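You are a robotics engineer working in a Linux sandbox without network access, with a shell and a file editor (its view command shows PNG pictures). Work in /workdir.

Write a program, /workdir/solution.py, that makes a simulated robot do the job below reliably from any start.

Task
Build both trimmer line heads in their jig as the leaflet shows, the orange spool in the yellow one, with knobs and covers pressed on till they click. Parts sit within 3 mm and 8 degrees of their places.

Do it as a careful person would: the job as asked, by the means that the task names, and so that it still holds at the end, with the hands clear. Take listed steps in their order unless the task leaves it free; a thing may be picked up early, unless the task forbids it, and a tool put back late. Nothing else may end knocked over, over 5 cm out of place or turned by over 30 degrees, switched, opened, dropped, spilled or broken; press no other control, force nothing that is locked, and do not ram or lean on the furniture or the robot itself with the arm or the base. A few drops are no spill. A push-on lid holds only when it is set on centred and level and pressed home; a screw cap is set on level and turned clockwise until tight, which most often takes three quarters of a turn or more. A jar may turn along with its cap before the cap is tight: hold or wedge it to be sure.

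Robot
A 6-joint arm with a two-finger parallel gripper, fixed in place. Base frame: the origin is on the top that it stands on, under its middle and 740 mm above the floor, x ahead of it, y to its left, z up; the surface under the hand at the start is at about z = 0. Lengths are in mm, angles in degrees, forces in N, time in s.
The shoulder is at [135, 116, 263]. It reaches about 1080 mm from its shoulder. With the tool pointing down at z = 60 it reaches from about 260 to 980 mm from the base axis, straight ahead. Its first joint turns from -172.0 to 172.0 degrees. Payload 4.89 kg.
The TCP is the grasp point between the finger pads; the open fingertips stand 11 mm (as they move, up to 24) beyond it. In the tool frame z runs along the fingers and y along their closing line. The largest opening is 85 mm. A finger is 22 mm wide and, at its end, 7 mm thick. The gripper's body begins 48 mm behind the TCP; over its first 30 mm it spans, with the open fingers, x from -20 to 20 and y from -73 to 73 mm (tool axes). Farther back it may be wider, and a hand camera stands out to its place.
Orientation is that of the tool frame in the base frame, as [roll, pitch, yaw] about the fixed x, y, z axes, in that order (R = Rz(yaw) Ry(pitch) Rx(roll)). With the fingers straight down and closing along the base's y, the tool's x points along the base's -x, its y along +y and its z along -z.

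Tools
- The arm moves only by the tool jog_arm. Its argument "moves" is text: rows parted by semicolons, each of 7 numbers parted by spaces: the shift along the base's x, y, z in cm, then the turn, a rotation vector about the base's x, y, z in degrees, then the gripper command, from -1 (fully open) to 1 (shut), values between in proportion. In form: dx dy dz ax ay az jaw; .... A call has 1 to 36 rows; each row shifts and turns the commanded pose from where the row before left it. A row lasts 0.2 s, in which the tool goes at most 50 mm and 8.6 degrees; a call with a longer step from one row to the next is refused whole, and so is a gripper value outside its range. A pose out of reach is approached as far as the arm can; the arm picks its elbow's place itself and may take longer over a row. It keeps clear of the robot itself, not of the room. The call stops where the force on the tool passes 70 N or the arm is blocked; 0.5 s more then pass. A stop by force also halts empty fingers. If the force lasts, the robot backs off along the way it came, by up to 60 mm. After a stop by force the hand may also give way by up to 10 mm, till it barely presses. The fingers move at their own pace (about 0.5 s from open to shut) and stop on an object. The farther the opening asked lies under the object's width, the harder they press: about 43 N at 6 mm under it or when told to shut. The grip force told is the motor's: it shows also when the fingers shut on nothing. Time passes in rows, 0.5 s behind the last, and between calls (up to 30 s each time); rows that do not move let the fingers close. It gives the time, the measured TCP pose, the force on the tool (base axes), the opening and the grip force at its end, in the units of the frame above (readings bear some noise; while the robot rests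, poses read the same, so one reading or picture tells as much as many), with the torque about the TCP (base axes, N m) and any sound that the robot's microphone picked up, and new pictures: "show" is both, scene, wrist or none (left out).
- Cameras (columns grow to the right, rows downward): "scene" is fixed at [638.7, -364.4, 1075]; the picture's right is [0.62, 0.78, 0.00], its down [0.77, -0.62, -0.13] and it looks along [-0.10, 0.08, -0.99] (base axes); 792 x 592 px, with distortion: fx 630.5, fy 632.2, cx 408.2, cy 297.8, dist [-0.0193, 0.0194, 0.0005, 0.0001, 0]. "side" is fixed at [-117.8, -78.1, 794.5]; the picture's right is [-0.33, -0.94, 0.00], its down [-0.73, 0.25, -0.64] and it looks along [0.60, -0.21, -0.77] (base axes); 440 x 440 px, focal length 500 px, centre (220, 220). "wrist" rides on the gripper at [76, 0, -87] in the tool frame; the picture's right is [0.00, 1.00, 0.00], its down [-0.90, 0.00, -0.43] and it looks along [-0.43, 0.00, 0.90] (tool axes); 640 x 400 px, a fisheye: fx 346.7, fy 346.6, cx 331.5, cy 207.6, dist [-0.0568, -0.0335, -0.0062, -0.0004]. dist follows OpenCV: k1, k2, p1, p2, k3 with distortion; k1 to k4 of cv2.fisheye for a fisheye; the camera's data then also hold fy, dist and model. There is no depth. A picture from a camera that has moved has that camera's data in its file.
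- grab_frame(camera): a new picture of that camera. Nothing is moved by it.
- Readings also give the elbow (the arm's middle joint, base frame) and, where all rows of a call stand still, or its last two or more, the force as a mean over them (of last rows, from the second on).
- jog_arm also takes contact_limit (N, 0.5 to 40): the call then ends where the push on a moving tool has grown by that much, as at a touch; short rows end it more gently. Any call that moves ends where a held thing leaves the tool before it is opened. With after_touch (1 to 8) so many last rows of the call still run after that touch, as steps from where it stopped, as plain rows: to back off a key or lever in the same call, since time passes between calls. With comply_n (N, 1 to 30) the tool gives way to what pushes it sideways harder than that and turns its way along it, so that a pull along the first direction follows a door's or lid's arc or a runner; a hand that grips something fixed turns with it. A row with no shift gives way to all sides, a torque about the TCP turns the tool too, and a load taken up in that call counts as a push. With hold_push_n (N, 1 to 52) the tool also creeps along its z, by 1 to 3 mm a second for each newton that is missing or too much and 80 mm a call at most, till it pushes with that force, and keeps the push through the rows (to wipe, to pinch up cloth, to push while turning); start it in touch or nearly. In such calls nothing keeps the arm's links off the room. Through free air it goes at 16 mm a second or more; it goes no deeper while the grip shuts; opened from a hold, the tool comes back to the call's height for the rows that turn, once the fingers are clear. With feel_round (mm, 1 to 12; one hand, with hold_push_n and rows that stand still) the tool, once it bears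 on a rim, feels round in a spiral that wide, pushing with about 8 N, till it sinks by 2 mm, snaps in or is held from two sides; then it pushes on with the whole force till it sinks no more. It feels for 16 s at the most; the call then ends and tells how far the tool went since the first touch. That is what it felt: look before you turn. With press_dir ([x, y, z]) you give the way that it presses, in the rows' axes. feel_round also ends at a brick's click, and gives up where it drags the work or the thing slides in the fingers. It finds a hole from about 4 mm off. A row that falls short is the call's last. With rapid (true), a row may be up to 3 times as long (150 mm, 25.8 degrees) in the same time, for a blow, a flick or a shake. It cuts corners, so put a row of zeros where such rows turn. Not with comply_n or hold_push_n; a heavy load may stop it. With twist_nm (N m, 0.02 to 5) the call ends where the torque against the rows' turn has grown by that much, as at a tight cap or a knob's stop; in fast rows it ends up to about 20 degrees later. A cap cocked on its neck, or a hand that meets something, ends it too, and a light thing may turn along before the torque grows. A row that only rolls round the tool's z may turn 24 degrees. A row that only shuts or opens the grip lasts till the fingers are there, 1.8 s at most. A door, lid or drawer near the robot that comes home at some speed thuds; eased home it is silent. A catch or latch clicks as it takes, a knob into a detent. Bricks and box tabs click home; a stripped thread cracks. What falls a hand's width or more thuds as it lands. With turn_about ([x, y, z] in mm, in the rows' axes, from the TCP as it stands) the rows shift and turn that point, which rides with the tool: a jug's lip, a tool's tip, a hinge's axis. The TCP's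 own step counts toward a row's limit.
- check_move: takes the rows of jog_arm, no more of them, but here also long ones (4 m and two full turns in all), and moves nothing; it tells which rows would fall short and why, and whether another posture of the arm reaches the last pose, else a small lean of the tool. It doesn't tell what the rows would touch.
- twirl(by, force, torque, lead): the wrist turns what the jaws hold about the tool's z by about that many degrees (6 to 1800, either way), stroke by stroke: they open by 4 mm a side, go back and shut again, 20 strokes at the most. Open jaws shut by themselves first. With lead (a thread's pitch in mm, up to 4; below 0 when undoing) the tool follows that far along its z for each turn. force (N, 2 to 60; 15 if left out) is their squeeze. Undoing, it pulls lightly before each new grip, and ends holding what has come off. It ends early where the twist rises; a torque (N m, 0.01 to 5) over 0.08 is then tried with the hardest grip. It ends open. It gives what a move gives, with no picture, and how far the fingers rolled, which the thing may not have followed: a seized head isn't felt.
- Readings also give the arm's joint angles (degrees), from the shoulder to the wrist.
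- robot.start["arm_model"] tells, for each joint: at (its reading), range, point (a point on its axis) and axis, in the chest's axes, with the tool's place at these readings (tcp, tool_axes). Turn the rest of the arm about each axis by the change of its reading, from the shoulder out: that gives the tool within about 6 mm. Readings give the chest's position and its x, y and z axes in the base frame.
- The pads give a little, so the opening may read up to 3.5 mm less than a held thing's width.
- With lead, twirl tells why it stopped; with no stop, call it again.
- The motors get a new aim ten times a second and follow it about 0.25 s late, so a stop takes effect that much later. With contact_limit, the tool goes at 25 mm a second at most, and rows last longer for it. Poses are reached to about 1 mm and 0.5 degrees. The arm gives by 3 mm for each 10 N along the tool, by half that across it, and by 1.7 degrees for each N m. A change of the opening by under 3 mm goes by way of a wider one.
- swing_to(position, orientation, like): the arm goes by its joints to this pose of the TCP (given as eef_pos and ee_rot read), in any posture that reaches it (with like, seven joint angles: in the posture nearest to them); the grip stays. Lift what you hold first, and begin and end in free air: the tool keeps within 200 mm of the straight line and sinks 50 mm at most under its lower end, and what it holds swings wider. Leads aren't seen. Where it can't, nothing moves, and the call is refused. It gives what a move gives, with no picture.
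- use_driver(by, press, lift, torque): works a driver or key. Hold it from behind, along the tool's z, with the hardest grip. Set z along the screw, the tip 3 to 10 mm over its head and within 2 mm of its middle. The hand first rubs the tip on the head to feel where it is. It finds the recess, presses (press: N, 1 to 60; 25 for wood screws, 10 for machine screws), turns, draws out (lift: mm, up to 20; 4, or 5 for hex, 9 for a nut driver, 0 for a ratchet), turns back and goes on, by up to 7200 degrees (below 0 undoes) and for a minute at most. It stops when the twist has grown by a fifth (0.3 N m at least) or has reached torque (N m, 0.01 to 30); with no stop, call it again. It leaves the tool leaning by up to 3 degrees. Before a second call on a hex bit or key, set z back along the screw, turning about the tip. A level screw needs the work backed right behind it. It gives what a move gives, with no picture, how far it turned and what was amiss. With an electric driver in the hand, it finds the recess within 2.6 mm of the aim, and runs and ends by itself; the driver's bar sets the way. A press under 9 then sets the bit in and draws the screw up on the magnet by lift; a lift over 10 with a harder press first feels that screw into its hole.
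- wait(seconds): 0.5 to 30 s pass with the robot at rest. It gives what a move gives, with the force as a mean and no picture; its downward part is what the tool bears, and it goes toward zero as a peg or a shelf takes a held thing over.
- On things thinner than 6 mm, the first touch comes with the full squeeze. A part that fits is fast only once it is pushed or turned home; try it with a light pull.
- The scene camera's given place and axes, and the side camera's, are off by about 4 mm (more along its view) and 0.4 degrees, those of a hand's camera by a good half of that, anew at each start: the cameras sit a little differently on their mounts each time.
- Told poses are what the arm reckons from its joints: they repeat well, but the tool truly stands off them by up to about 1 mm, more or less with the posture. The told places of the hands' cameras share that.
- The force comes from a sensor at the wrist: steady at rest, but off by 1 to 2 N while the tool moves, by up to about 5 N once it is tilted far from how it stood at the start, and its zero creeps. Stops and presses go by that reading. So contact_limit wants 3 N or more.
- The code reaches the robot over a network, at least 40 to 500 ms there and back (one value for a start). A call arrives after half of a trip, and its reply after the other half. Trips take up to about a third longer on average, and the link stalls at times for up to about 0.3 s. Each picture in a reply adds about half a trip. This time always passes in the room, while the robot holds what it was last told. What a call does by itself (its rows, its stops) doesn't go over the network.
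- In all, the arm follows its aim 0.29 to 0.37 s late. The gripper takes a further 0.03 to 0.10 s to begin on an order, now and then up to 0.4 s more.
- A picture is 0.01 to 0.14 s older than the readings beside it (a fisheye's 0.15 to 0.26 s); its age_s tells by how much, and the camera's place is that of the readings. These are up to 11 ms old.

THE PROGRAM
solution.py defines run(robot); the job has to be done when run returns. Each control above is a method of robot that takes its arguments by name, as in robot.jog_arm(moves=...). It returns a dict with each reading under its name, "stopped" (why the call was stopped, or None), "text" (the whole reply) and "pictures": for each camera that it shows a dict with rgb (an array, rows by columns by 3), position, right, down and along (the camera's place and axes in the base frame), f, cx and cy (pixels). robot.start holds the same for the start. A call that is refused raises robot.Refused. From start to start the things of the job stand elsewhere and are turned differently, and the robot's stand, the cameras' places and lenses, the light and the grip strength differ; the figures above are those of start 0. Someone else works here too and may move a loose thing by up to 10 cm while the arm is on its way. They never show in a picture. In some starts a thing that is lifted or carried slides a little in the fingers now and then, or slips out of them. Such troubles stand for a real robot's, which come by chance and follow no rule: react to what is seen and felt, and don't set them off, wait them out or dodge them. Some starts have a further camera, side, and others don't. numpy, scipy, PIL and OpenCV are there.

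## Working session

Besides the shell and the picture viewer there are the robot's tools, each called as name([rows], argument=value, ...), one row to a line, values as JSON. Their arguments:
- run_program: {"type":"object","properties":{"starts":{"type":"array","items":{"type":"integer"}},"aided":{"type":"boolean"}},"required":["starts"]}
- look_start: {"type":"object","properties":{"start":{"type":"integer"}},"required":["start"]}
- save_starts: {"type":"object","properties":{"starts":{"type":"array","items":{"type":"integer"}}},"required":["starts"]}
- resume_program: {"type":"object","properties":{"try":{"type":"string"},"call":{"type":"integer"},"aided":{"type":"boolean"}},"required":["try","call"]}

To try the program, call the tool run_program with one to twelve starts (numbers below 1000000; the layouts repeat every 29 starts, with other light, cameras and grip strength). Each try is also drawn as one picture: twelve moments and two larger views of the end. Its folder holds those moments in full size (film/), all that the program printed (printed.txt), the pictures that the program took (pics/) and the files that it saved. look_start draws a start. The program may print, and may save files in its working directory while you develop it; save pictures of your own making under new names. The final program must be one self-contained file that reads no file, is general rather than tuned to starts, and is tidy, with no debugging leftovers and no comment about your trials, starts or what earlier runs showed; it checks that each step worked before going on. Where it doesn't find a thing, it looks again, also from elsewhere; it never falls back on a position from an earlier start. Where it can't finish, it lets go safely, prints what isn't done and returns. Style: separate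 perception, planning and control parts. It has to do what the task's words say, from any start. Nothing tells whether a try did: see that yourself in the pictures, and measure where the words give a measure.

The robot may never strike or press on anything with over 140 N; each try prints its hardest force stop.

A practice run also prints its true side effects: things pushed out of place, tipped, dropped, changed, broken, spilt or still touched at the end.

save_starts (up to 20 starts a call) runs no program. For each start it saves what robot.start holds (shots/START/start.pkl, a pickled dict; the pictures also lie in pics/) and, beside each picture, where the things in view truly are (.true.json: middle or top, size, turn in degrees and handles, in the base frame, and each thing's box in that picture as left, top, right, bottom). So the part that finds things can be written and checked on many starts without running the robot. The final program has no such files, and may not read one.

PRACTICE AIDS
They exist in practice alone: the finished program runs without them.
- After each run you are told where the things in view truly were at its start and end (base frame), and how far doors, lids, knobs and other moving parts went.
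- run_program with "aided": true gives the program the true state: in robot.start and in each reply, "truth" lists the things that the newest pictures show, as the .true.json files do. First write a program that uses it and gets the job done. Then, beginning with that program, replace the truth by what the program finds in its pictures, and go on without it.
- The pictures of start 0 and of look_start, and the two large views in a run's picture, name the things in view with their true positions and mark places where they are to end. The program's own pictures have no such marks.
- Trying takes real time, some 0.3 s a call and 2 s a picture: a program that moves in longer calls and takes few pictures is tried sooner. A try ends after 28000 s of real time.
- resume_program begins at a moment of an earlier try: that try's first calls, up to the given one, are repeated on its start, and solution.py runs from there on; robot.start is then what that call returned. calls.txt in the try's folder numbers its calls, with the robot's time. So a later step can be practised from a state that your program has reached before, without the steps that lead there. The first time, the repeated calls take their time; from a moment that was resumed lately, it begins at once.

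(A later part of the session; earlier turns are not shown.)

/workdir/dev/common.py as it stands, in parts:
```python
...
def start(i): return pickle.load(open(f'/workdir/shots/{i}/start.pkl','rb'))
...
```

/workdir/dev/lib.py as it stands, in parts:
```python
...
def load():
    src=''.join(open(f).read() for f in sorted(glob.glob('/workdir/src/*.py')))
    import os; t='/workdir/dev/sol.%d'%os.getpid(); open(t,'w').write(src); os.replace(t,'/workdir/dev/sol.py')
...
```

run_program(starts=[100,101,102,103,104,105,106,107,108,109])

```text
start 100: the program ran to its end; ended at 682 s after 377 calls; force stops 0; side effects: none; picture: runs/020_start100/film.png
truly, at the start (base frame, mm): line eyelet middle [757.0, -231.0, 8.0], turned 15.0 degrees; line eyelet middle [538.0, -134.0, 8.0], turned -7.0 degrees; yellow housing middle [726.0, -134.0, 17.0], turned -154.0 degrees; coil spring middle [762.0, -325.0, 8.0], turned -33.0 degrees; orange line spool middle [888.0, -391.0, 20.0], turned 159.0 degrees; line eyelet middle [309.0, -282.0, 8.0], turned 113.0 degrees; line eyelet middle [228.0, -254.0, 8.0], turned -29.0 degrees; red housing middle [432.0, -90.0, 17.0], turned 149.0 degrees; coil spring middle [320.0, -131.0, 8.0], turned -165.0 degrees; green line spool middle [297.0, -376.0, 20.0], turned -158.0 degrees; bump knob middle [849.0, -170.0, 12.0], turned 162.0 degrees; yellow cover middle [693.0, -430.0, 10.0], turned -83.0 degrees; bump knob middle [284.0, -556.0, 12.0], turned 32.0 degrees; red cover middle [441.0, -418.0, 10.0], turned 135.0 degrees
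truly, at the end (base frame, mm): line eyelet middle [444.0, -300.0, 31.0], turned 0.0 degrees; line eyelet middle [658.0, -301.0, 31.0], turned -1.0 degrees; yellow housing middle [619.0, -300.0, 27.0], turned 180.0 degrees; coil spring middle [619.0, -300.0, 22.0], turned -77.0 degrees; orange line spool middle [619.0, -301.0, 38.0], turned 113.0 degrees; line eyelet middle [579.0, -300.0, 31.0], turned 179.0 degrees; line eyelet middle [522.0, -301.0, 31.0], turned -1.0 degrees; red housing middle [483.0, -300.0, 27.0], turned 180.0 degrees; coil spring middle [482.0, -301.0, 22.0], turned -74.0 degrees; green line spool middle [483.0, -301.0, 38.0], turned 160.0 degrees; bump knob middle [619.0, -301.0, 56.0], turned 163.0 degrees; yellow cover middle [619.0, -300.0, 49.0], turned 0.0 degrees; bump knob middle [483.0, -301.0, 56.0], turned 2.0 degrees; red cover middle [483.0, -300.0, 49.0], turned -136.0 degrees; line head leaflet middle [592.0, -618.0, 133.0], turned 177.0 degrees
Both heads are built.

start 101: the program ran to its end; ended at 585 s after 395 calls; force stops 0; side effects: none; picture: runs/020_start101/film.png
truly, at the start (base frame, mm): line eyelet middle [550.0, -140.0, 8.0], turned -105.0 degrees; line eyelet middle [657.0, -203.0, 8.0], turned -6.0 degrees; yellow housing middle [774.0, -120.0, 17.0], turned -43.0 degrees; coil spring middle [724.0, -329.0, 8.0], turned -159.0 degrees; orange line spool middle [751.0, -256.0, 20.0], turned 28.0 degrees; line eyelet middle [345.0, -288.0, 8.0], turned -136.0 degrees; line eyelet middle [385.0, -331.0, 8.0], turned 70.0 degrees; red housing middle [383.0, -85.0, 17.0], turned 8.0 degrees; coil spring middle [240.0, -227.0, 8.0], turned 15.0 degrees; green line spool middle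 [187.0, -466.0, 20.0], turned -162.0 degrees; bump knob middle [833.0, -301.0, 12.0], turned -97.0 degrees; yellow cover middle [584.0, -418.0, 10.0], turned -86.0 degrees; bump knob middle [324.0, -546.0, 12.0], turned 10.0 degrees; red cover middle [435.0, -447.0, 10.0], turned 176.0 degrees; line head leaflet middle [603.0, -619.0, 133.0], turned 178.0 degrees
truly, at the end (base frame, mm): line eyelet middle [579.0, -299.0, 31.0], turned 179.0 degrees; line eyelet middle [657.0, -300.0, 31.0], turned 0.0 degrees; yellow housing middle [618.0, -300.0, 27.0], turned 0.0 degrees; coil spring middle [618.0, -300.0, 22.0], turned 172.0 degrees; orange line spool middle [618.0, -300.0, 38.0], turned -68.0 degrees; line eyelet middle [444.0, -300.0, 31.0], turned 180.0 degrees; line eyelet middle [522.0, -300.0, 31.0], turned 0.0 degrees; red housing middle [483.0, -300.0, 27.0], turned 0.0 degrees; coil spring middle [483.0, -300.0, 22.0], turned 65.0 degrees; green line spool middle [483.0, -300.0, 38.0], turned -175.0 degrees; bump knob middle [618.0, -300.0, 56.0], turned -141.0 degrees; yellow cover middle [618.0, -300.0, 49.0], turned 0.0 degrees; bump knob middle [483.0, -300.0, 56.0], turned -6.0 degrees; red cover middle [483.0, -300.0, 49.0], turned 130.0 degrees; line head leaflet middle [603.0, -619.0, 133.0], turned 178.0 degrees
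Trying again with the eyelet of the red head: the eyelet does not sit in the fingers as it did.
Trying again with the orange spool of the yellow head: the orange spool is not where it was seen.
Both heads are built.

start 102: the program ran to its end; ended at 550 s after 368 calls; force stops 0; side effects: none; picture: runs/020_start102/film.png
truly, at the start (base frame, mm): line eyelet middle [503.0, -106.0, 8.0], turned -163.0 degrees; line eyelet middle [848.0, -232.0, 8.0], turned 5.0 degrees; yellow housing middle [738.0, -203.0, 17.0], turned -117.0 degrees; coil spring middle [544.0, -374.0, 8.0], turned -72.0 degrees; orange line spool middle [709.0, -356.0, 20.0], turned 45.0 degrees; line eyelet middle [251.0, -313.0, 8.0], turned -134.0 degrees; line eyelet middle [299.0, -412.0, 8.0], turned -176.0 degrees; red housing middle [354.0, -112.0, 17.0], turned 119.0 degrees; coil spring middle [448.0, -110.0, 8.0], turned -78.0 degrees; green line spool middle [239.0, -486.0, 20.0], turned 150.0 degrees; bump knob middle [874.0, -279.0, 12.0], turned -176.0 degrees; yellow cover middle [596.0, -99.0, 10.0], turned 103.0 degrees; bump knob middle [211.0, -368.0, 12.0], turned -60.0 degrees; red cover middle [402.0, -391.0, 10.0], turned -96.0 degrees
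truly, at the end (base frame, mm): line eyelet middle [607.0, -250.0, 31.0], turned 179.0 degrees; line eyelet middle [471.0, -250.0, 31.0], turned 0.0 degrees; yellow housing middle [568.0, -250.0, 27.0], turned 180.0 degrees; coil spring middle [568.0, -250.0, 22.0], turned 17.0 degrees; orange line spool middle [569.0, -250.0, 38.0], turned -4.0 degrees; line eyelet middle [529.0, -249.0, 31.0], turned 180.0 degrees; line eyelet middle [393.0, -250.0, 31.0], turned 180.0 degrees; red housing middle [432.0, -250.0, 27.0], turned -180.0 degrees; coil spring middle [433.0, -250.0, 22.0], turned -123.0 degrees; green line spool middle [432.0, -250.0, 38.0], turned 136.0 degrees; bump knob middle [569.0, -250.0, 56.0], turned -176.0 degrees; yellow cover middle [568.0, -250.0, 49.0], turned 53.0 degrees; bump knob middle [432.0, -250.0, 56.0], turned -106.0 degrees; red cover middle [432.0, -250.0, 49.0], turned -142.0 degrees; line head leaflet middle [530.0, -559.0, 133.0], turned 179.0 degrees
Trying again with the eyelet of the red head: the eyelet does not sit in the fingers as it did.
Both heads are built.

start 103: the program ran to its end; ended at 589 s after 371 calls; force stops 0; side effects: none; picture: runs/020_start103/film.png
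truly, at the start (base frame, mm): line eyelet middle [855.0, -221.0, 8.0], turned -153.0 degrees; line eyelet middle [725.0, -324.0, 8.0], turned -48.0 degrees; yellow housing middle [766.0, -151.0, 17.0], turned -92.0 degrees; coil spring middle [781.0, -233.0, 8.0], turned -52.0 degrees; orange line spool middle [793.0, -305.0, 20.0], turned 116.0 degrees; line eyelet middle [247.0, -405.0, 8.0], turned 107.0 degrees; line eyelet middle [245.0, -486.0, 8.0], turned -3.0 degrees; red housing middle [362.0, -177.0, 17.0], turned -153.0 degrees; coil spring middle [348.0, -380.0, 8.0], turned -11.0 degrees; green line spool middle [589.0, -155.0, 20.0], turned 17.0 degrees; bump knob middle [752.0, -489.0, 12.0], turned 83.0 degrees; yellow cover middle [610.0, -446.0, 10.0], turned -124.0 degrees; bump knob middle [198.0, -361.0, 12.0], turned -15.0 degrees; red cover middle [426.0, -441.0, 10.0], turned 2.0 degrees
truly, at the end (base frame, mm): line eyelet middle [579.0, -300.0, 31.0], turned -180.0 degrees; line eyelet middle [659.0, -299.0, 31.0], turned 0.0 degrees; yellow housing middle [619.0, -300.0, 27.0], turned -180.0 degrees; coil spring middle [619.0, -300.0, 22.0], turned -145.0 degrees; orange line spool middle [619.0, -300.0, 38.0], turned 75.0 degrees; line eyelet middle [522.0, -300.0, 31.0], turned 180.0 degrees; line eyelet middle [444.0, -300.0, 31.0], turned 0.0 degrees; red housing middle [483.0, -300.0, 27.0], turned 180.0 degrees; coil spring middle [483.0, -300.0, 22.0], turned 66.0 degrees; green line spool middle [483.0, -300.0, 38.0], turned -89.0 degrees; bump knob middle [619.0, -300.0, 56.0], turned 22.0 degrees; yellow cover middle [619.0, -300.0, 49.0], turned -176.0 degrees; bump knob middle [483.0, -300.0, 56.0], turned -17.0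 degrees; red cover middle [483.0, -300.0, 49.0], turned -47.0 degrees; line head leaflet middle [519.0, -626.0, 133.0], turned -179.0 degrees
Trying again with the eyelet of the red head: the eyelet does not sit in the fingers as it did.
Trying again with the green spool of the red head: the green spool is not where it was seen.
Both heads are built.

start 104: the program ran to its end; ended at 629 s after 426 calls; force stops 0; side effects: none; picture: runs/020_start104/film.png
truly, at the start (base frame, mm): line eyelet middle [830.0, -446.0, 8.0], turned 131.0 degrees; line eyelet middle [782.0, -86.0, 8.0], turned -52.0 degrees; yellow housing middle [699.0, -169.0, 17.0], turned 172.0 degrees; coil spring middle [836.0, -70.0, 8.0], turned -143.0 degrees; orange line spool middle [812.0, -280.0, 20.0], turned -35.0 degrees; line eyelet middle [290.0, -291.0, 8.0], turned -29.0 degrees; line eyelet middle [272.0, -546.0, 8.0], turned 11.0 degrees; red housing middle [370.0, -162.0, 17.0], turned -106.0 degrees; coil spring middle [314.0, -387.0, 8.0], turned 59.0 degrees; green line spool middle [206.0, -450.0, 20.0], turned -175.0 degrees; bump knob middle [926.0, -393.0, 12.0], turned 58.0 degrees; yellow cover middle [628.0, -438.0, 10.0], turned 50.0 degrees; bump knob middle [415.0, -421.0, 12.0], turned 156.0 degrees; red cover middle [583.0, -142.0, 10.0], turned 1.0 degrees; line head leaflet middle [535.0, -628.0, 133.0], turned -179.0 degrees
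truly, at the end (base frame, mm): line eyelet middle [579.0, -300.0, 31.0], turned -179.0 degrees; line eyelet middle [443.0, -300.0, 31.0], turned 0.0 degrees; yellow housing middle [618.0, -300.0, 27.0], turned -179.0 degrees; coil spring middle [618.0, -300.0, 22.0], turned -142.0 degrees; orange line spool middle [618.0, -300.0, 38.0], turned -81.0 degrees; line eyelet middle [657.0, -300.0, 31.0], turned 1.0 degrees; line eyelet middle [522.0, -301.0, 31.0], turned 0.0 degrees; red housing middle [482.0, -300.0, 27.0], turned 180.0 degrees; coil spring middle [482.0, -300.0, 22.0], turned 14.0 degrees; green line spool middle [482.0, -300.0, 38.0], turned -174.0 degrees; bump knob middle [482.0, -300.0, 56.0], turned -62.0 degrees; yellow cover middle [618.0, -300.0, 49.0], turned 0.0 degrees; bump knob middle [618.0, -300.0, 56.0], turned 52.0 degrees; red cover middle [482.0, -300.0, 49.0], turned -43.0 degrees; line head leaflet middle [535.0, -628.0, 133.0], turned -179.0 degrees
Trying again with the eyelet of the yellow head: the eyelet does not sit in the fingers as it did.
Trying again with the knob of the yellow head: the knob has moved.
Both heads are built.

start 105: the program ran to its end; ended at 744 s after 322 calls; force stops 0; side effects: none; picture: runs/020_start105/film.png
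truly, at the start (base frame, mm): line eyelet middle [252.0, -876.0, 8.0], turned -157.0 degrees; line eyelet middle [393.0, -688.0, 8.0], turned -153.0 degrees; yellow housing middle [521.0, -557.0, 17.0], turned 102.0 degrees; coil spring middle [280.0, -786.0, 8.0], turned 80.0 degrees; orange line spool middle [333.0, -744.0, 20.0], turned 23.0 degrees; line eyelet middle [-123.0, -360.0, 8.0], turned -27.0 degrees; line eyelet middle [123.0, -401.0, 8.0], turned -82.0 degrees; red housing middle [302.0, -403.0, 17.0], turned -38.0 degrees; coil spring middle [-143.0, -300.0, 8.0], turned 118.0 degrees; green line spool middle [147.0, -287.0, 20.0], turned 34.0 degrees; bump knob middle [369.0, -927.0, 12.0], turned -152.0 degrees; yellow cover middle [133.0, -656.0, 10.0], turned 90.0 degrees; bump knob middle [66.0, -441.0, 12.0], turned -45.0 degrees; red cover middle [17.0, -539.0, 10.0], turned 165.0 degrees; line head leaflet middle [-52.0, -745.0, 133.0], turned 138.0 degrees
truly, at the end (base frame, mm): line eyelet middle [191.0, -545.0, 31.0], turned 135.0 degrees; line eyelet middle [288.0, -642.0, 31.0], turned 135.0 degrees; yellow housing middle [260.0, -614.0, 27.0], turned 135.0 degrees; coil spring middle [261.0, -615.0, 22.0], turned 169.0 degrees; orange line spool middle [333.0, -744.0, 20.0], turned 23.0 degrees; line eyelet middle [136.0, -490.0, 31.0], turned -45.0 degrees; line eyelet middle [233.0, -586.0, 31.0], turned -45.0 degrees; red housing middle [164.0, -517.0, 27.0], turned -45.0 degrees; coil spring middle [-143.0, -300.0, 8.0], turned 118.0 degrees; green line spool middle [147.0, -287.0, 20.0], turned 34.0 degrees; bump knob middle [369.0, -927.0, 12.0], turned -152.0 degrees; yellow cover middle [133.0, -656.0, 10.0], turned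 90.0 degrees; bump knob middle [66.0, -441.0, 12.0], turned -45.0 degrees; red cover middle [17.0, -539.0, 10.0], turned 165.0 degrees; line head leaflet middle [-52.0, -745.0, 133.0], turned 138.0 degrees
Trying again with the eyelet of the red head: the eyelet does not sit in the fingers as it did.
Trying again with the spring of the red head: the spring is out of the hand's reach.
Trying again with the spring of the red head: the spring is out of the hand's reach.
Trying again with the spring of the red head: the spring is out of the hand's reach.
Trying again with the spring of the red head: the spring is out of the hand's reach.
Stopped: no spring was found that the hand can take.
Not done: spring of the red head; orange spool of the yellow head; green spool of the red head; knob of the yellow head; knob of the red head; yellow cover of the yellow head; red cover of the red head.

start 106: the program ran to its end; ended at 673 s after 388 calls; force stops 0; side effects: none; picture: runs/020_start106/film.png
truly, at the start (base frame, mm): line eyelet middle [568.0, -411.0, 8.0], turned 29.0 degrees; line eyelet middle [922.0, -279.0, 8.0], turned 60.0 degrees; yellow housing middle [808.0, -307.0, 17.0], turned -11.0 degrees; coil spring middle [720.0, -353.0, 8.0], turned 171.0 degrees; orange line spool middle [834.0, -444.0, 20.0], turned 47.0 degrees; line eyelet middle [332.0, -64.0, 8.0], turned 179.0 degrees; line eyelet middle [555.0, -193.0, 8.0], turned -113.0 degrees; red housing middle [616.0, -113.0, 17.0], turned 179.0 degrees; coil spring middle [280.0, -285.0, 8.0], turned -124.0 degrees; green line spool middle [281.0, -429.0, 20.0], turned -167.0 degrees; bump knob middle [738.0, -465.0, 12.0], turned 21.0 degrees; yellow cover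 middle [645.0, -451.0, 10.0], turned -180.0 degrees; bump knob middle [515.0, -139.0, 12.0], turned -63.0 degrees; red cover middle [438.0, -421.0, 10.0], turned -69.0 degrees
truly, at the end (base frame, mm): line eyelet middle [658.0, -300.0, 31.0], turned 0.0 degrees; line eyelet middle [443.0, -299.0, 31.0], turned 0.0 degrees; yellow housing middle [619.0, -300.0, 27.0], turned 0.0 degrees; coil spring middle [619.0, -301.0, 22.0], turned 172.0 degrees; orange line spool middle [619.0, -300.0, 38.0], turned 3.0 degrees; line eyelet middle [521.0, -300.0, 31.0], turned 180.0 degrees; line eyelet middle [579.0, -300.0, 31.0], turned 180.0 degrees; red housing middle [482.0, -300.0, 27.0], turned 180.0 degrees; coil spring middle [483.0, -300.0, 22.0], turned -169.0 degrees; green line spool middle [482.0, -300.0, 38.0], turned 150.0 degrees; bump knob middle [619.0, -300.0, 56.0], turned 80.0 degrees; yellow cover middle [619.0, -300.0, 49.0], turned -101.0 degrees; bump knob middle [482.0, -300.0, 56.0], turned -110.0 degrees; red cover middle [482.0, -300.0, 49.0], turned 18.0 degrees; line head leaflet middle [607.0, -606.0, 133.0], turned 180.0 degrees
Trying again with the eyelet of the red head: the eyelet does not sit in the fingers as it did.
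Trying again with the eyelet of the red head: the eyelet has slipped out.
Both heads are built.

start 107: the program ran to its end; ended at 580 s after 378 calls; force stops 0; side effects: none; picture: runs/020_start107/film.png
truly, at the start (base frame, mm): line eyelet middle [620.0, -130.0, 8.0], turned -33.0 degrees; line eyelet middle [757.0, -329.0, 8.0], turned -133.0 degrees; yellow housing middle [839.0, -190.0, 17.0], turned -67.0 degrees; coil spring middle [807.0, -310.0, 8.0], turned -13.0 degrees; orange line spool middle [509.0, -148.0, 20.0], turned -176.0 degrees; line eyelet middle [289.0, -196.0, 8.0], turned 58.0 degrees; line eyelet middle [373.0, -332.0, 8.0], turned 66.0 degrees; red housing middle [297.0, -328.0, 17.0], turned 177.0 degrees; coil spring middle [253.0, -121.0, 8.0], turned 145.0 degrees; green line spool middle [359.0, -203.0, 20.0], turned -135.0 degrees; bump knob middle [824.0, -545.0, 12.0], turned -166.0 degrees; yellow cover middle [645.0, -436.0, 10.0], turned -15.0 degrees; bump knob middle [298.0, -446.0, 12.0], turned 110.0 degrees; red cover middle [466.0, -436.0, 10.0], turned 178.0 degrees; line head leaflet middle [549.0, -612.0, 133.0], turned 178.0 degrees
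truly, at the end (base frame, mm): line eyelet middle [522.0, -300.0, 31.0], turned 0.0 degrees; line eyelet middle [658.0, -301.0, 31.0], turned -180.0 degrees; yellow housing middle [618.0, -300.0, 27.0], turned 0.0 degrees; coil spring middle [619.0, -300.0, 22.0], turned -59.0 degrees; orange line spool middle [619.0, -301.0, 38.0], turned -100.0 degrees; line eyelet middle [443.0, -300.0, 31.0], turned 0.0 degrees; line eyelet middle [579.0, -301.0, 31.0], turned 0.0 degrees; red housing middle [482.0, -300.0, 27.0], turned -180.0 degrees; coil spring middle [483.0, -300.0, 22.0], turned 115.0 degrees; green line spool middle [482.0, -300.0, 38.0], turned -177.0 degrees; bump knob middle [619.0, -301.0, 56.0], turned 74.0 degrees; yellow cover middle [618.0, -300.0, 49.0], turned -64.0 degrees; bump knob middle [482.0, -300.0, 56.0], turned 66.0 degrees; red cover middle [482.0, -300.0, 49.0], turned 88.0 degrees; line head leaflet middle [549.0, -612.0, 133.0], turned 178.0 degrees
Trying again with the green spool of the red head: the green spool is not where it was seen.
Both heads are built.

start 108: the program ran to its end; ended at 588 s after 378 calls; force stops 0; side effects: none; picture: runs/020_start108/film.png
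truly, at the start (base frame, mm): line eyelet middle [624.0, -166.0, 8.0], turned 21.0 degrees; line eyelet middle [687.0, -175.0, 8.0], turned 83.0 degrees; yellow housing middle [787.0, -192.0, 17.0], turned 85.0 degrees; coil spring middle [937.0, -281.0, 8.0], turned -61.0 degrees; orange line spool middle [836.0, -367.0, 20.0], turned 172.0 degrees; line eyelet middle [401.0, -465.0, 8.0], turned -108.0 degrees; line eyelet middle [256.0, -401.0, 8.0], turned -94.0 degrees; red housing middle [509.0, -121.0, 17.0], turned -93.0 degrees; coil spring middle [323.0, -310.0, 8.0], turned -15.0 degrees; green line spool middle [220.0, -260.0, 20.0], turned -90.0 degrees; bump knob middle [906.0, -113.0, 12.0], turned 97.0 degrees; yellow cover middle [648.0, -434.0, 10.0], turned -176.0 degrees; bump knob middle [382.0, -208.0, 12.0], turned -135.0 degrees; red cover middle [512.0, -424.0, 10.0], turned -132.0 degrees
truly, at the end (base frame, mm): line eyelet middle [658.0, -300.0, 31.0], turned 0.0 degrees; line eyelet middle [580.0, -300.0, 31.0], turned 0.0 degrees; yellow housing middle [619.0, -300.0, 27.0], turned 0.0 degrees; coil spring middle [483.0, -300.0, 22.0], turned -106.0 degrees; orange line spool middle [619.0, -300.0, 38.0], turned 129.0 degrees; line eyelet middle [522.0, -300.0, 31.0], turned -180.0 degrees; line eyelet middle [443.0, -300.0, 31.0], turned 180.0 degrees; red housing middle [482.0, -300.0, 27.0], turned -180.0 degrees; coil spring middle [619.0, -300.0, 22.0], turned -60.0 degrees; green line spool middle [482.0, -299.0, 38.0], turned -176.0 degrees; bump knob middle [482.0, -299.0, 56.0], turned 99.0 degrees; yellow cover middle [619.0, -300.0, 49.0], turned 135.0 degrees; bump knob middle [619.0, -300.0, 56.0], turned -102.0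 degrees; red cover middle [482.0, -300.0, 49.0], turned -44.0 degrees; line head leaflet middle [518.0, -616.0, 133.0], turned -177.0 degrees
Both heads are built.

start 109: the program ran to its end; ended at 743 s after 437 calls; force stops 0; side effects: none; picture: runs/020_start109/film.png
truly, at the start (base frame, mm): line eyelet middle [667.0, -434.0, 8.0], turned 57.0 degrees; line eyelet middle [602.0, -172.0, 8.0], turned 64.0 degrees; yellow housing middle [738.0, -129.0, 17.0], turned 47.0 degrees; coil spring middle [728.0, -223.0, 8.0], turned 115.0 degrees; orange line spool middle [854.0, -295.0, 20.0], turned 38.0 degrees; line eyelet middle [320.0, -329.0, 8.0], turned -83.0 degrees; line eyelet middle [280.0, -349.0, 8.0], turned -20.0 degrees; red housing middle [291.0, -214.0, 17.0], turned -8.0 degrees; coil spring middle [176.0, -458.0, 8.0], turned -92.0 degrees; green line spool middle [513.0, -108.0, 20.0], turned 11.0 degrees; bump knob middle [752.0, -442.0, 12.0], turned -35.0 degrees; yellow cover middle [930.0, -465.0, 10.0], turned -56.0 degrees; bump knob middle [363.0, -411.0, 12.0], turned 9.0 degrees; red cover middle [573.0, -433.0, 10.0], turned 99.0 degrees; line head leaflet middle [550.0, -604.0, 133.0], turned -180.0 degrees
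truly, at the end (base frame, mm): line eyelet middle [579.0, -301.0, 31.0], turned 0.0 degrees; line eyelet middle [658.0, -300.0, 31.0], turned 0.0 degrees; yellow housing middle [618.0, -300.0, 27.0], turned 0.0 degrees; coil spring middle [619.0, -301.0, 22.0], turned 70.0 degrees; orange line spool middle [618.0, -301.0, 38.0], turned -11.0 degrees; line eyelet middle [521.0, -300.0, 31.0], turned 0.0 degrees; line eyelet middle [442.0, -300.0, 31.0], turned 0.0 degrees; red housing middle [482.0, -300.0, 27.0], turned 0.0 degrees; coil spring middle [483.0, -300.0, 22.0], turned -91.0 degrees; green line spool middle [482.0, -300.0, 38.0], turned 103.0 degrees; bump knob middle [618.0, -301.0, 56.0], turned -79.0 degrees; yellow cover middle [618.0, -300.0, 49.0], turned -178.0 degrees; bump knob middle [482.0, -300.0, 56.0], turned -36.0 degrees; red cover middle [482.0, -300.0, 49.0], turned 9.0 degrees; line head leaflet middle [550.0, -604.0, 133.0], turned -180.0 degrees
Trying again with the green spool of the red head: the green spool does not sit in the fingers as it did.
Trying again with the green spool of the red head: the green spool has slipped out.
Trying again with the green spool of the red head: the green spool has slipped out.
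Trying again with the green spool of the red head: the green spool does not sit in the fingers as it did.
Both heads are built.
```

View /workdir/runs/020_start105/film.png

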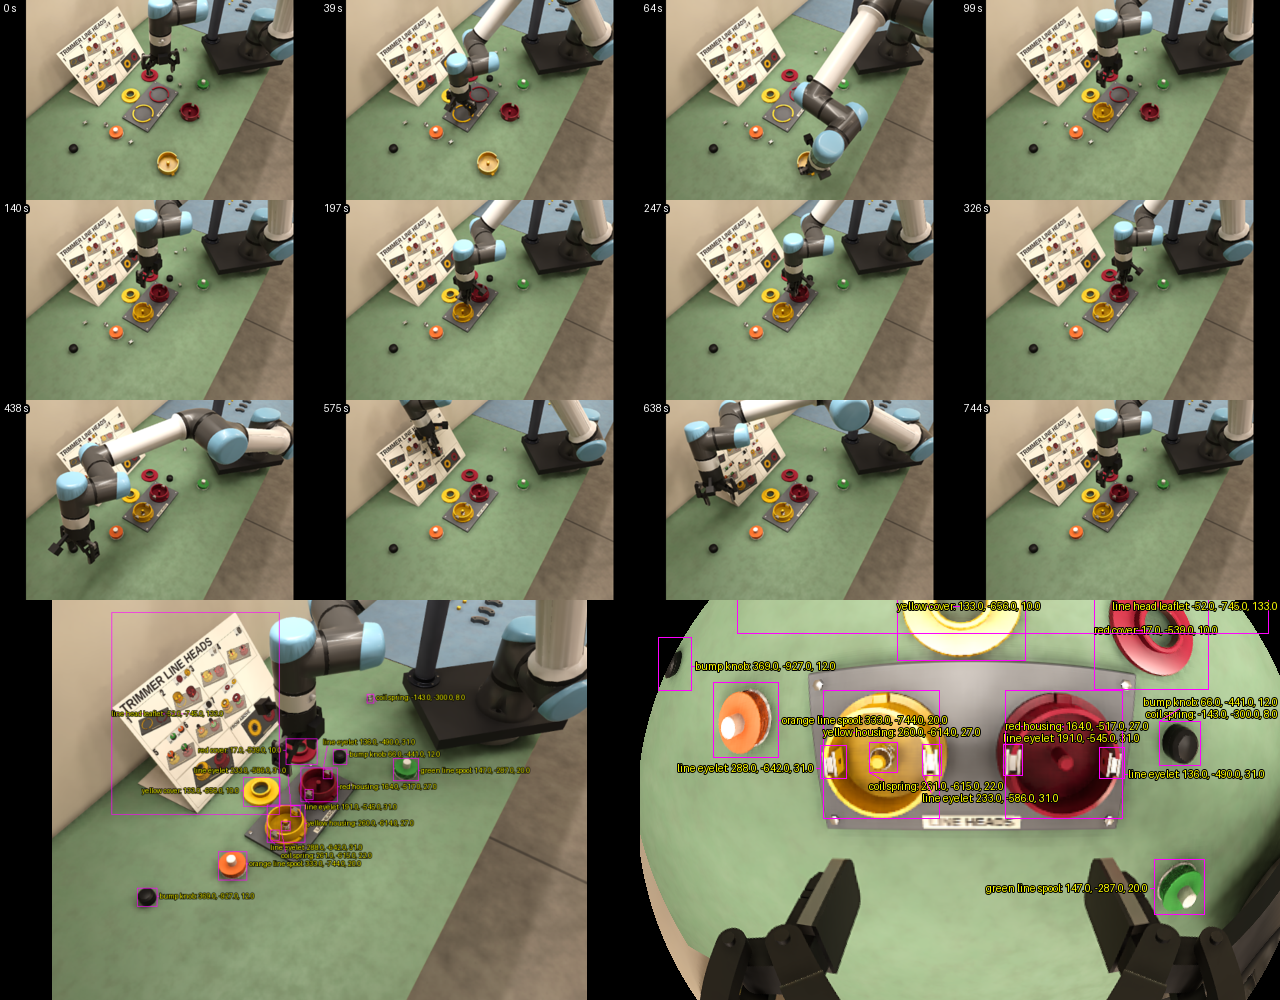

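```bash
cd /workdir && python3 dev/summ.py 020; grep -h -B3 "^grasp" runs/020*/log.txt | grep -v "^   >" | grep -B3 "^grasp.*array" | cut -c1-260 | head -150
```

```text
020_start100 placed 14 t 682.00
  103.80 p17 yellow housing yellow: 2 checks, off [ 0.48 -0.31] score 0.58 []
  551.80 p83 knob yellow: 2 checks, off [ 0.75 -0.13] score 0.63 []
020_start101 placed 14 t 584.60
  129.80 p25 red housing red: 2 checks, off [ 0.25 -0.08] score 0.59 []
  232.50 p48 eyelet red: TROUBLE the eyelet does not sit in the fingers as it did
  365.50 p69 orange spool yellow: TROUBLE the orange spool is not where it was seen
020_start102 placed 14 t 550.10
  239.80 p49 eyelet red: TROUBLE the eyelet does not sit in the fingers as it did
  476.60 p90 knob red: 2 checks, off [0.44 0.09] score 0.62 []
020_start103 placed 14 t 589.10
  256.20 p48 eyelet red: TROUBLE the eyelet does not sit in the fingers as it did
  408.70 p73 green spool red: TROUBLE the green spool is not where it was seen
  473.90 p84 knob yellow: 2 checks, off [ 0.58 -0.38] score 0.67 []
  513.90 p90 knob red: 2 checks, off [0.4  0.28] score 0.65 []
020_start104 placed 14 t 628.60
  135.10 p28 eyelet yellow: TROUBLE the eyelet does not sit in the fingers as it did
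  243.30 p47 eyelet red: FOUND eyelet (False, array([ 271.6, -546.1,    8.2]), 0) []
  304.40 p54 eyelet red: 1 checks, off [ 0.55 -1.21] score 0.78 []
  473.40 p88 knob yellow: TROUBLE the knob has moved
020_start105 placed 7 t 743.90
  327.20 p51 eyelet red: TROUBLE the eyelet does not sit in the fingers as it did
  408.60 p63 spring red: TROUBLE the spring is out of the hand's reach
  408.60 p63 spring red: TROUBLE the spring is out of the hand's reach
  408.60 p63 spring red: TROUBLE the spring is out of the hand's reach
  408.60 p63 spring red: TROUBLE the spring is out of the hand's reach
020_start106 placed 13 t 673.00
  308.90 p50 eyelet red: TROUBLE the eyelet does not sit in the fingers as it did
  340.90 p54 eyelet red: TROUBLE the eyelet has slipped out
  356.90 p58 eyelet red: FOUND eyelet (True, array([ 443.9, -299.7,   30.8]), 2) []
020_start107 placed 14 t 580.30
  93.00 p18 yellow housing yellow: 2 checks, off [ 0.52 -0.18] score 0.57 []
  380.00 p72 green spool red: TROUBLE the green spool is not where it was seen
020_start108 placed 14 t 587.80
  129.10 p26 red housing red: 2 checks, off [ 0.7  -0.14] score 0.62 []
020_start109 placed 14 t 743.30
  213.10 p36 eyelet yellow: 1 checks, off [ 0.22 -1.29] score 0.61 []
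  425.30 p74 green spool red: TROUBLE the green spool does not sit in the fingers as it did
  428.60 p74 green spool red: TROUBLE the green spool has slipped out
  445.40 p78 green spool red: FOUND green spool (True, array([ 572. , -206.9,   19.2]), 141) []
  476.80 p78 green spool red: TROUBLE the green spool has slipped out
  496.50 p83 green spool red: FOUND green spool (False, array([ 576.5, -121. ,   20. ]), 0) []
  524.30 p87 green spool red: TROUBLE the green spool does not sit in the fingers as it did
overlook [0.62, 0.62, 0.62, 0.66, 0.71, 0.75, 0.48]
   direct gaps [   1.    1.    1.    1.    1.    1.    1.    1.    1.    1.    1.    1.    1.    1.    1.    1.    1.    1.    1.    1. -100. -100.    1.    1.]
   cost 11.04
grasp spring (array([ 320.12, -133.87,   26.27]), 99, 0, np.int64(0), np.True_, np.float64(31.6), np.float64(18.6))
--
  stock spring [ 319.89 -131.13    8.  ] False 0.75 0.57 []
   direct gaps [   2.    2.    2.    2.    2.    2.    2.    2.    2.    2.    2.    2.    2.    2.    2.    2.    2.    2.    2.    2. -100. -100.    2.    2.]
   cost 9.72
grasp spring (array([ 320.9 , -133.95,   26.27]), 110, 0, np.int64(0), np.True_, np.float64(31.6), np.float64(18.6))
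--
overlook [0.6, 0.61, 0.59, 0.66, 0.75, 0.7, 0.44, 0.46]
   direct gaps [-100. -100. -100. -100. -100. -100. -100. -100. -100. -100. -100. -100. -100. -100. -100. -100. -100. -100. -100. -100. -100. -100. -100. -100.]
   cost 13.66
grasp orange spool (array([ 884.63, -390.05,   49.89]), 163, -11, np.int64(-11), np.True_, np.float64(33.0), np.float64(20.0))
--
  stock orange spool [ 887.5  -390.73   20.  ] False 0.81 0.57 []
   direct gaps [-100. -100. -100. -100. -100. -100. -100. -100. -100. -100. -100. -100. -100. -100. -100. -100. -100. -100. -100. -100. -100. -100. -100. -100.]
   cost 12.09
grasp orange spool (array([ 885.38, -393.49,   49.89]), -127, -11, np.int64(-11), np.True_, np.float64(33.0), np.float64(20.0))
--
overlook [0.64, 0.64, 0.62, 0.65, 0.74, 0.73, 0.43]
   direct gaps [   1.    1.    1.    1.    1.    1.    1.    1.    1.    1.    1.   -0.    1.    1.    1.    1.    1.    1. -100. -100.    1.    1.    1.    1.]
   cost 11.19
grasp spring (array([ 242.5 , -229.45,   26.27]), 139, 0, np.int64(0), np.True_, np.float64(31.6), np.float64(18.6))
--
  stock spring [ 240.18 -227.05    8.  ] False 0.89 0.56 []
   direct gaps [   1.    1.    1.    1.    1.    1.    1.    1.    1.    1.    1.   -0.    1.    1.    1.    1.    1.    1. -100. -100.    1.    1.    1.    1.]
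   cost 9.72
grasp spring (array([ 242.07, -229.38,   26.27]), 129, 0, np.int64(0), np.True_, np.float64(31.6), np.float64(18.6))
--
  stock eyelet [ 741.99 -298.71    8.25] False 0.81 0.56 []
   direct gaps [2. 2.]
   cost 8.22
grasp eyelet (array([ 741.99, -298.71,   26.65]), 92, 0, np.int64(0), np.True_, np.float64(24.0), np.float64(11.0))
--
  stock eyelet [ 271.59 -546.1     8.25] False 0.84 0.59 []
   direct gaps [   3. -100.]
   cost 8.31
grasp eyelet (array([ 271.59, -546.1 ,   26.5 ]), -169, 0, np.int64(0), np.True_, np.float64(32.4), np.float64(19.4))
--
  stock eyelet [ 271.68 -546.09    8.25] False 0.88 0.56 []
   direct gaps [   3. -100.]
   cost 8.21
grasp eyelet (array([ 271.68, -546.09,   26.5 ]), -169, 0, np.int64(0), np.True_, np.float64(32.4), np.float64(19.4))
--
overlook [0.68, 0.66, 0.66, 0.7, 0.67, 0.74, 0.0, 0.0, 0.71, 0.79, 0.69]
   direct gaps [-100. -100. -100. -100. -100. -100. -100. -100. -100. -100. -100. -100. -100. -100. -100. -100. -100. -100. -100. -100. -100. -100. -100. -100.]
   cost 16.86
grasp knob (array([ 922.29, -391.18,   26.98]), 163, -11, np.int64(-11), np.True_, np.float64(46.0), np.float64(33.0))
--
  stock knob [ 926.11 -392.66   12.  ] False 0.89 0.56 []
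   direct gaps [-100. -100. -100. -100. -100. -100. -100. -100. -100. -100. -100. -100. -100. -100. -100. -100. -100. -100. -100. -100. -100. -100. -100. -100.]
   cost 15.75
grasp knob (array([ 924.21, -388.88,   26.85]), -63, 13, np.int64(13), np.True_, np.float64(46.0), np.float64(33.0))
--
   cost 53.59
   cost 53.65
   cost 53.84
grasp eyelet (array([-108.05, -367.53,   25.84]), 152, 51, np.int64(51), np.True_, np.float64(32.4), np.float64(19.4))
--
   cost 52.35
   cost 52.65
   cost 52.82
grasp eyelet (array([-108.6 , -367.75,   25.84]), 152, 51, np.int64(51), np.True_, np.float64(32.4), np.float64(19.4))
--
overlook [0.63, 0.58, 0.63, 0.67]
   direct gaps [-10. -10.]
   cost 18.71
grasp eyelet (array([335.79, -64.88,  27.63]), 0, -11, np.int64(-11), np.True_, np.float64(32.4), np.float64(19.4))
--
  stock eyelet [332.15 -64.55   8.25] False 0.84 0.56 []
   direct gaps [-10. -10.]
   cost 18.74
grasp eyelet (array([335.92, -64.56,  27.63]), 0, -11, np.int64(-11), np.True_, np.float64(32.4), np.float64(19.4))
--
overlook [0.66, 0.65, 0.6, 0.67, 0.69, 0.73, 0.55]
   direct gaps [-100. -100. -100. -100. -100. -100. -100. -100. -100. -100. -100. -100. -100. -100. -100. -100. -100. -100. -100. -100. -100. -100. -100. -100.]
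   cost 27.02
grasp spring (array([ 256.76, -119.71,   28.85]), 17, -22, np.int64(-22), np.True_, np.float64(31.6), np.float64(18.6))
--
  stock spring [ 252.16 -121.08    8.  ] False 0.88 0.56 []
   direct gaps [-100. -100. -100. -100. -100. -100. -100. -100. -100. -100. -100. -100. -100. -100. -100. -100. -100. -100. -100. -100. -100. -100. -100. -100.]
   cost 27.28
grasp spring (array([ 257.09, -119.46,   28.85]), 18, -22, np.int64(-22), np.True_, np.float64(31.6), np.float64(18.6))
--
overlook [0.71, 0.67, 0.72, 0.71, 0.76, 0.76, 0.0, 0.0, 0.77, 0.78]
   direct gaps [-100. -100. -100. -100. -100. -100. -100. -100. -100. -100. -100. -100. -100. -100. -100. -100. -100. -100. -100. -100. -100. -100. -100. -100.]
   cost 16.76
grasp knob (array([ 819.76, -544.14,   26.98]), 163, -11, np.int64(-11), np.True_, np.float64(46.0), np.float64(33.0))
--
  stock knob [ 823.73 -545.74   12.  ] False 0.90 0.56 []
   direct gaps [-100. -100. -100. -100. -100. -100. -100. -100. -100. -100. -100. -100. -100. -100. -100. -100. -100. -100. -100. -100. -100. -100. -100. -100.]
   cost 15.75
grasp knob (array([ 824.13, -541.52,   26.85]), -95, 13, np.int64(13), np.True_, np.float64(46.0), np.float64(33.0))
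--
overlook [0.64, 0.65, 0.65, 0.67, 0.75, 0.72, 0.46]
   direct gaps [-100. -100. -100. -100. -100. -100. -100. -100. -100. -100. -100. -100. -100. -100. -100. -100. -100. -100. -100. -100. -100. -100. -100. -100.]
   cost 18.37
grasp spring (array([ 935.85, -282.43,   27.98]), 173, -11, np.int64(-11), np.True_, np.float64(31.6), np.float64(18.6))
--
  stock spring [ 937.26 -281.53    8.  ] False 0.87 0.55 []
   direct gaps [-100. -100. -100. -100. -100. -100. -100. -100. -100. -100. -100. -100. -100. -100. -100. -100. -100. -100. -100. -100. -100. -100. -100. -100.]
   cost 16.77
grasp spring (array([ 936.79, -282.21,   27.98]), -124, -11, np.int64(-11), np.True_, np.float64(31.6), np.float64(18.6))
--
overlook [0.69, 0.64, 0.71, 0.72, 0.78, 0.75, 0.0, 0.64, 0.73]
   direct gaps [   5.    5.    5.    5.    5.    5.    5.    5.    5.    5.    5.    5.    5.    5.    5.    5.    5.    5. -100. -100.    5.    5.    5.    5.]
   cost 9.73
grasp green spool (array([ 220.37, -260.36,   50.22]), 80, 0, np.int64(0), np.True_, np.float64(33.0), np.float64(20.0))
--
  stock green spool [ 220.03 -260.29   20.  ] False 0.63 0.55 []
   direct gaps [   5.    5.    5.    5.    5.    5.    5.    5.    5.    5.    5.    5.    5.    5.    5.    5.    5.    5. -100.    5.    5.    5.    5.    5.]
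   cost 8.16
grasp green spool (array([ 220.03, -260.29,   50.22]), 69, 0, np.int64(0), np.True_, np.float64(33.0), np.float64(20.0))
--
FOUND green spool (True, array([ 572. , -206.9,   19.2]), 141) []
  stock green spool [ 571.96 -206.88   19.17] True 0.65 0.00 []
   cost 146.28
grasp green spool (array([ 571.83, -208.82,   38.78]), -94, -33, np.int64(51), np.False_, np.float64(72.0), np.float64(59.0))
--
overlook [0.71, 0.72, 0.68, 0.64, 0.78, 0.79, 0.0, 0.0, 0.76, 0.81, 0.72, 0.66]
   direct gaps [-100. -100. -100. -100. -100. -100. -100. -100. -100. -100. -100. -100. -100. -100. -100. -100. -100. -100. -100. -100. -100. -100. -100. -100.]
   cost 17.85
grasp yellow cover (array([ 923.57, -464.72,   29.04]), -178, -22, np.int64(-22), np.True_, np.float64(60.4), np.float64(47.4))
--
  stock yellow cover [ 929.89 -463.91    9.5 ] False 0.81 0.55 []
   direct gaps [-100. -100. -100. -100. -100. -100. -100. -100. -100. -100. -100. -100. -100. -100. -100. -100. -100. -100. -100. -100. -100. -100. -100. -100.]
   cost 17.30
grasp yellow cover (array([ 925.79, -457.73,   28.56]), -56, 26, np.int64(26), np.True_, np.float64(60.4), np.float64(47.4))
```

```bash
cd /workdir && ls runs/017_start47 runs/017_start47/pics | head -40; cat runs/017_start47/printed.txt | cut -c1-400 | head -70; cat dev/exp5.py; cat dev/t19.py
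```

```text
runs/017_start47:
pics

runs/017_start47/pics:
000_scene.json
000_scene.png
000_side.json
000_side.png
000_wrist.json
000_wrist.png

def run(robot):
    b = Builder(robot); arm = b.arm
    b.get_bearings()
    steps = leaflet_steps()
    rng = np.random.default_rng(int(abs(robot.start['eef_pos'][0]) * 10))
    for s in steps[:2]: b.carry_out(s)
    for step in [steps[i] for i in (2, 4, 6, 3, 7, 5, 10, 11, 8, 9, 12, 13)]:
        try:
            note('=====', step)
            b.take(b.locate(step))
            seat = b.seat_pose(step)
            route = plan_route(b.room, arm.tool, b.tool_over(step, step.mouth + 10, arm.tool), arm.opening, b.load)
            if len(route) > 34: route = route[:34]
            k = int(rng.integers(1, len(route) + 1))
            route = route + [route[-1]] * 2
            rows = arm._rows(arm.tool, route).split('; ')
            jaw = 1 - 2 * (arm.opening + 7) / 85
            rows = [r if i < k - 1 else ' '.join(r.split()[:6] + ['%.3f' % jaw]) for i, r in enumerate(rows)]
            arm.reading = robot.jog_arm(moves='; '.join(rows)); arm.jaw = jaw
            kind = b.load.kind; b.load = None
            arm.rise(25)
            at = route[k - 1][:3, 3] * [1, 1, 0]
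            b.go(plan_view(b.room, at, arm.tool, 60), 60)
            v = arm.look()
            ts = [t for t in arm.reading['truth'] if kind.name in t['name'] and step.colour in t['name']]
            if not ts: note('DROP', step, 'unseen', at); continue
            t = min(ts, key=lambda t: np.hypot(*(np.array(t['centre'][:2]) - at[:2])))
            c = np.array(t['centre'], float)
            note('DROP', step, 'row', k, 'of', len(route) - 2, 'at', at[:2], 'pic', _N[1], t, 'jig', apply(inverse(b.room.jig), c))
            y0 = yaw_of(arm.tool)
            for dy, lean, dist in ((0, 12, 175), (70, 0, 185), (-70, 0, 185)):
                tool = hand_pose((0, 0, 0), y0 + dy, lean)
                ray = apply(tool @ pose(turn=(0, -18, 0)), dist * UP)
                tool = shifted(tool, c - ray - apply(tool, CAMERA_SEAT))
                tool = shifted(tool, max(0, 95 - tool[2, 3]) * UP)
                if b.room.clearance([tool], 60)[0] > 7:
                    b.go(tool, 60); arm.look()
        except (Trouble, Impasse) as e:
            note('TROUBLE', e)
            if b.load: b.let_go()
from drops import *
R=records('019_start31')
a,b=view(R,66),view(R,70)
row1=np.hstack([a.rgb,b.rgb])
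ims=[crop(view(R,n),(632,-282,23),22,213)[0] for n in (130,131,132,134,135,136)]
row2=np.hstack(ims+[np.zeros((213,1280-6*213,3),np.uint8)])
save('a.png',np.vstack([row1,row2]))cat: runs/017_start47/printed.txt: No such file or directory
```

View /workdir/runs/017_start47/pics/000_scene.png

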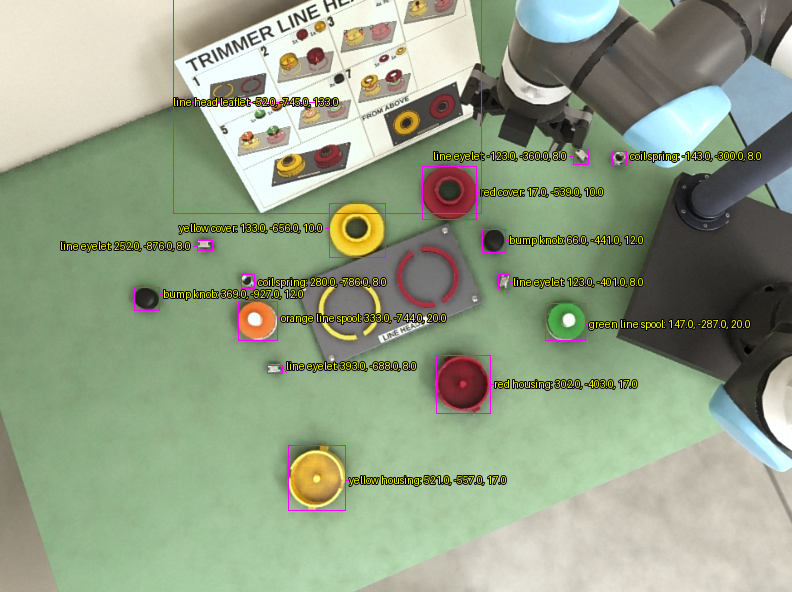

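```bash
cd /workdir && ls runs/020_start105/film runs/020_start105/pics | head -30; grep -n "CHECK\|unreachable" runs/020*/log.txt | cut -c1-400 | head -20; python3 - <<'EOF'
import pickle,glob
for s in range(0,40):
    d=pickle.load(open(f'/workdir/shots/{s}/start.pkl','rb'))
    p=d['pictures']
    print(s, d['chest position'], 'side' in p and [round(x) for x in p['side']['position']], [round(x) for x in p['scene']['position']])
print(d['arm_model'])
EOF
```

```text
runs/020_start105/film:
00_0s.png
01_39s.png
02_64s.png
03_99s.png
04_140s.png
05_197s.png
06_247s.png
07_326s.png
08_438s.png
09_575s.png
10_638s.png
11_744s.png

runs/020_start105/pics:
000_scene.json
000_scene.png
000_side.json
000_side.png
000_wrist.json
000_wrist.png
003_wrist.json
003_wrist.png
005_wrist.json
005_wrist.png
008_wrist.json
008_wrist.png
011_wrist.json
011_wrist.png
013_wrist.json
runs/020_start105/log.txt:291:   unreachable False [-130.96 -355.23   27.7 ] 152
runs/020_start105/log.txt:297:   unreachable False [-133.54 -353.84   27.81] -28
runs/020_start105/log.txt:308:   unreachable False [-133.18 -354.04   25.34] -28
runs/020_start105/log.txt:337:   unreachable False [-131.51 -355.44   27.7 ] 152
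runs/020_start105/log.txt:345:   unreachable False [-134.09 -354.06   27.81] -28
runs/020_start105/log.txt:356:   unreachable False [-133.72 -354.25   25.34] -28
runs/020_start105/log.txt:512:   unreachable False [-148.47 -298.56   28.85] 165
runs/020_start105/log.txt:515:   unreachable False [-150.1  -299.9    28.44] 0
runs/020_start105/log.txt:518:   unreachable False [-149.87 -298.18   28.44] -15
runs/020_start105/log.txt:540:   unreachable False [-151.31 -295.36   27.48] 150
runs/020_start105/log.txt:544:   unreachable False [-152.22 -297.54   27.48] 165
runs/020_start105/log.txt:546:   unreachable False [-151.18 -300.91   27.14] 7
runs/020_start105/log.txt:549:   unreachable False [-151.18 -298.88   27.14] -8
runs/020_start105/log.txt:552:   unreachable False [-150.65 -296.92   27.14] -23
runs/020_start105/log.txt:555:   unreachable False [-152.54 -299.89   27.48] 180
runs/020_start105/log.txt:579:   unreachable False [-154.96 -301.4    25.11] 7
runs/020_start105/log.txt:582:   unreachable False [-154.95 -298.37   25.11] -8
runs/020_start105/log.txt:1176:   unreachable False [-158.12 -299.88   28.26] 180
runs/020_start105/log.txt:2363:   unreachable False [-148.47 -298.56   28.85] 165
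runs/020_start105/log.txt:2366:   unreachable False [-150.1  -299.9    28.44] 0
0 [0.0, 0.1, 263.0] [-118, -78, 794] [639, -364, 1075]
1 [-0.1, 0.1, 262.9] [1195, -9, 709] [569, -344, 1087]
2 [0.1, -0.1, 263.1] [1191, 37, 732] [596, -93, 1072]
3 [-0.2, -0.0, 263.0] [-105, -51, 842] [426, -548, 1053]
4 [0.0, 0.0, 263.2] [-102, -1119, 803] [-112, -523, 1047]
5 [0.1, 0.0, 263.0] [1151, 241, 738] [466, 4, 1106]
6 [-0.2, 0.0, 263.0] [-256, -622, 667] [1254, -36, 667]
7 [0.0, -0.1, 263.1] [-182, -1095, 786] [334, -513, 1036]
8 [-0.0, -0.0, 263.2] [-1, -448, 886] [1268, 40, 786]
9 [0.1, -0.2, 263.0] [-203, -1436, 901] [-48, -468, 1114]
10 [0.1, -0.1, 263.1] [682, -1687, 1023] [584, -1046, 645]
11 [0.0, 0.0, 263.1] [-8, -1035, 879] [622, -454, 1036]
12 [-0.1, -0.0, 263.0] [-67, -1036, 810] [12, -454, 1075]
13 [0.0, -0.1, 263.1] [1293, -122, 673] [551, -419, 1058]
14 [-0.3, 0.1, 263.0] [1308, 147, 1029] [505, 66, 1010]
15 [-0.1, -0.0, 263.0] [-128, 170, 663] [782, 68, 1009]
16 [-0.1, 0.1, 263.1] [1306, 303, 962] [404, -68, 1034]
17 [0.0, 0.1, 263.0] [1185, 120, 819] [-131, 45, 778]
18 [0.1, 0.1, 263.0] [894, -832, 815] [324, -371, 1140]
19 [0.1, -0.1, 263.1] [-123, 40, 590] [804, -76, 1005]
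20 [0.1, -0.0, 263.0] [1201, -527, 768] [1061, 290, 768]
21 [0.1, -0.1, 263.0] [1289, 121, 631] [630, -28, 1080]
22 [-0.1, 0.0, 263.0] [1280, 463, 1141] [750, -39, 1162]
23 [0.1, -0.0, 263.1] [-538, -484, 858] [1187, 364, 679]
24 [-0.2, -0.2, 262.9] [1376, 211, 1057] [500, 30, 1084]
25 [0.1, 0.1, 263.0] [-306, -1128, 1543] [98, -1047, 773]
26 [-0.1, 0.0, 262.9] [1091, -548, 882] [1152, 138, 842]
27 [-0.1, -0.1, 263.0] [1297, -136, 791] [550, -79, 1139]
28 [-0.0, -0.1, 262.9] [1118, 28, 786] [424, -89, 1010]
29 [0.2, -0.1, 263.2] [1257, 213, 632] [427, -187, 1090]
30 [-0.1, -0.0, 262.9] [1214, 119, 1140] [546, -160, 1078]
31 [-0.0, 0.1, 262.9] [1134, 45, 785] [544, -104, 1070]
32 [0.1, 0.1, 263.0] [1135, 266, 752] [472, 25, 1094]
33 [-0.2, 0.1, 263.1] [-219, -1195, 738] [-181, -625, 1071]
34 [-0.1, -0.1, 263.0] [1146, 334, 637] [479, 167, 1063]
35 [0.2, 0.0, 262.9] [1259, -164, 1202] [1014, 415, 668]
36 [-0.2, -0.1, 263.2] [-161, -1223, 675] [420, -859, 994]
37 [-0.1, -0.1, 263.0] [1144, 493, 1178] [779, 13, 1100]
38 [0.0, -0.1, 263.0] [-283, -1828, 1019] [-351, -1043, 654]
39 [-0.0, 0.0, 262.9] [770, -1212, 1519] [710, -1027, 628]
{'at': [-47.99, -12.7, 0.0, 120.58, 107.89, 90.1, -48.06], 'range': [[-170.0, 170.0], [-95.0, 112.0], [0.0, 0.0], [2.0, 164.0], [-66.0, 273.0], [-170.0, 170.0], [-175.0, 175.0]], 'point': [[60.0, 0.0, 0.0], [162.5, 92.4, 0.0], [162.5, 92.4, 0.0], [2.6, 74.1, 414.6], [252.3, -203.1, 294.3], [346.7, -118.1, 294.3], [413.5, -192.5, 194.3]], 'axis': [[0.0, 0.0, 1.0], [0.743, 0.6693, 0.0], [0.0, 0.0, 0.0], [0.743, 0.6693, 0.0], [-0.743, -0.6693, 0.0], [-0.6693, 0.743, -0.0003], [-0.001, -0.0014, -1.0]], 'slides': [False, False, False, False, False, False, False], 'tcp': [413.4, -192.7, 52.3], 'tool_axes': [[-1.0, -0.0012, 0.001], [-0.0012, 1.0, -0.0014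], [-0.001, -0.0014, -1.0]]}
```

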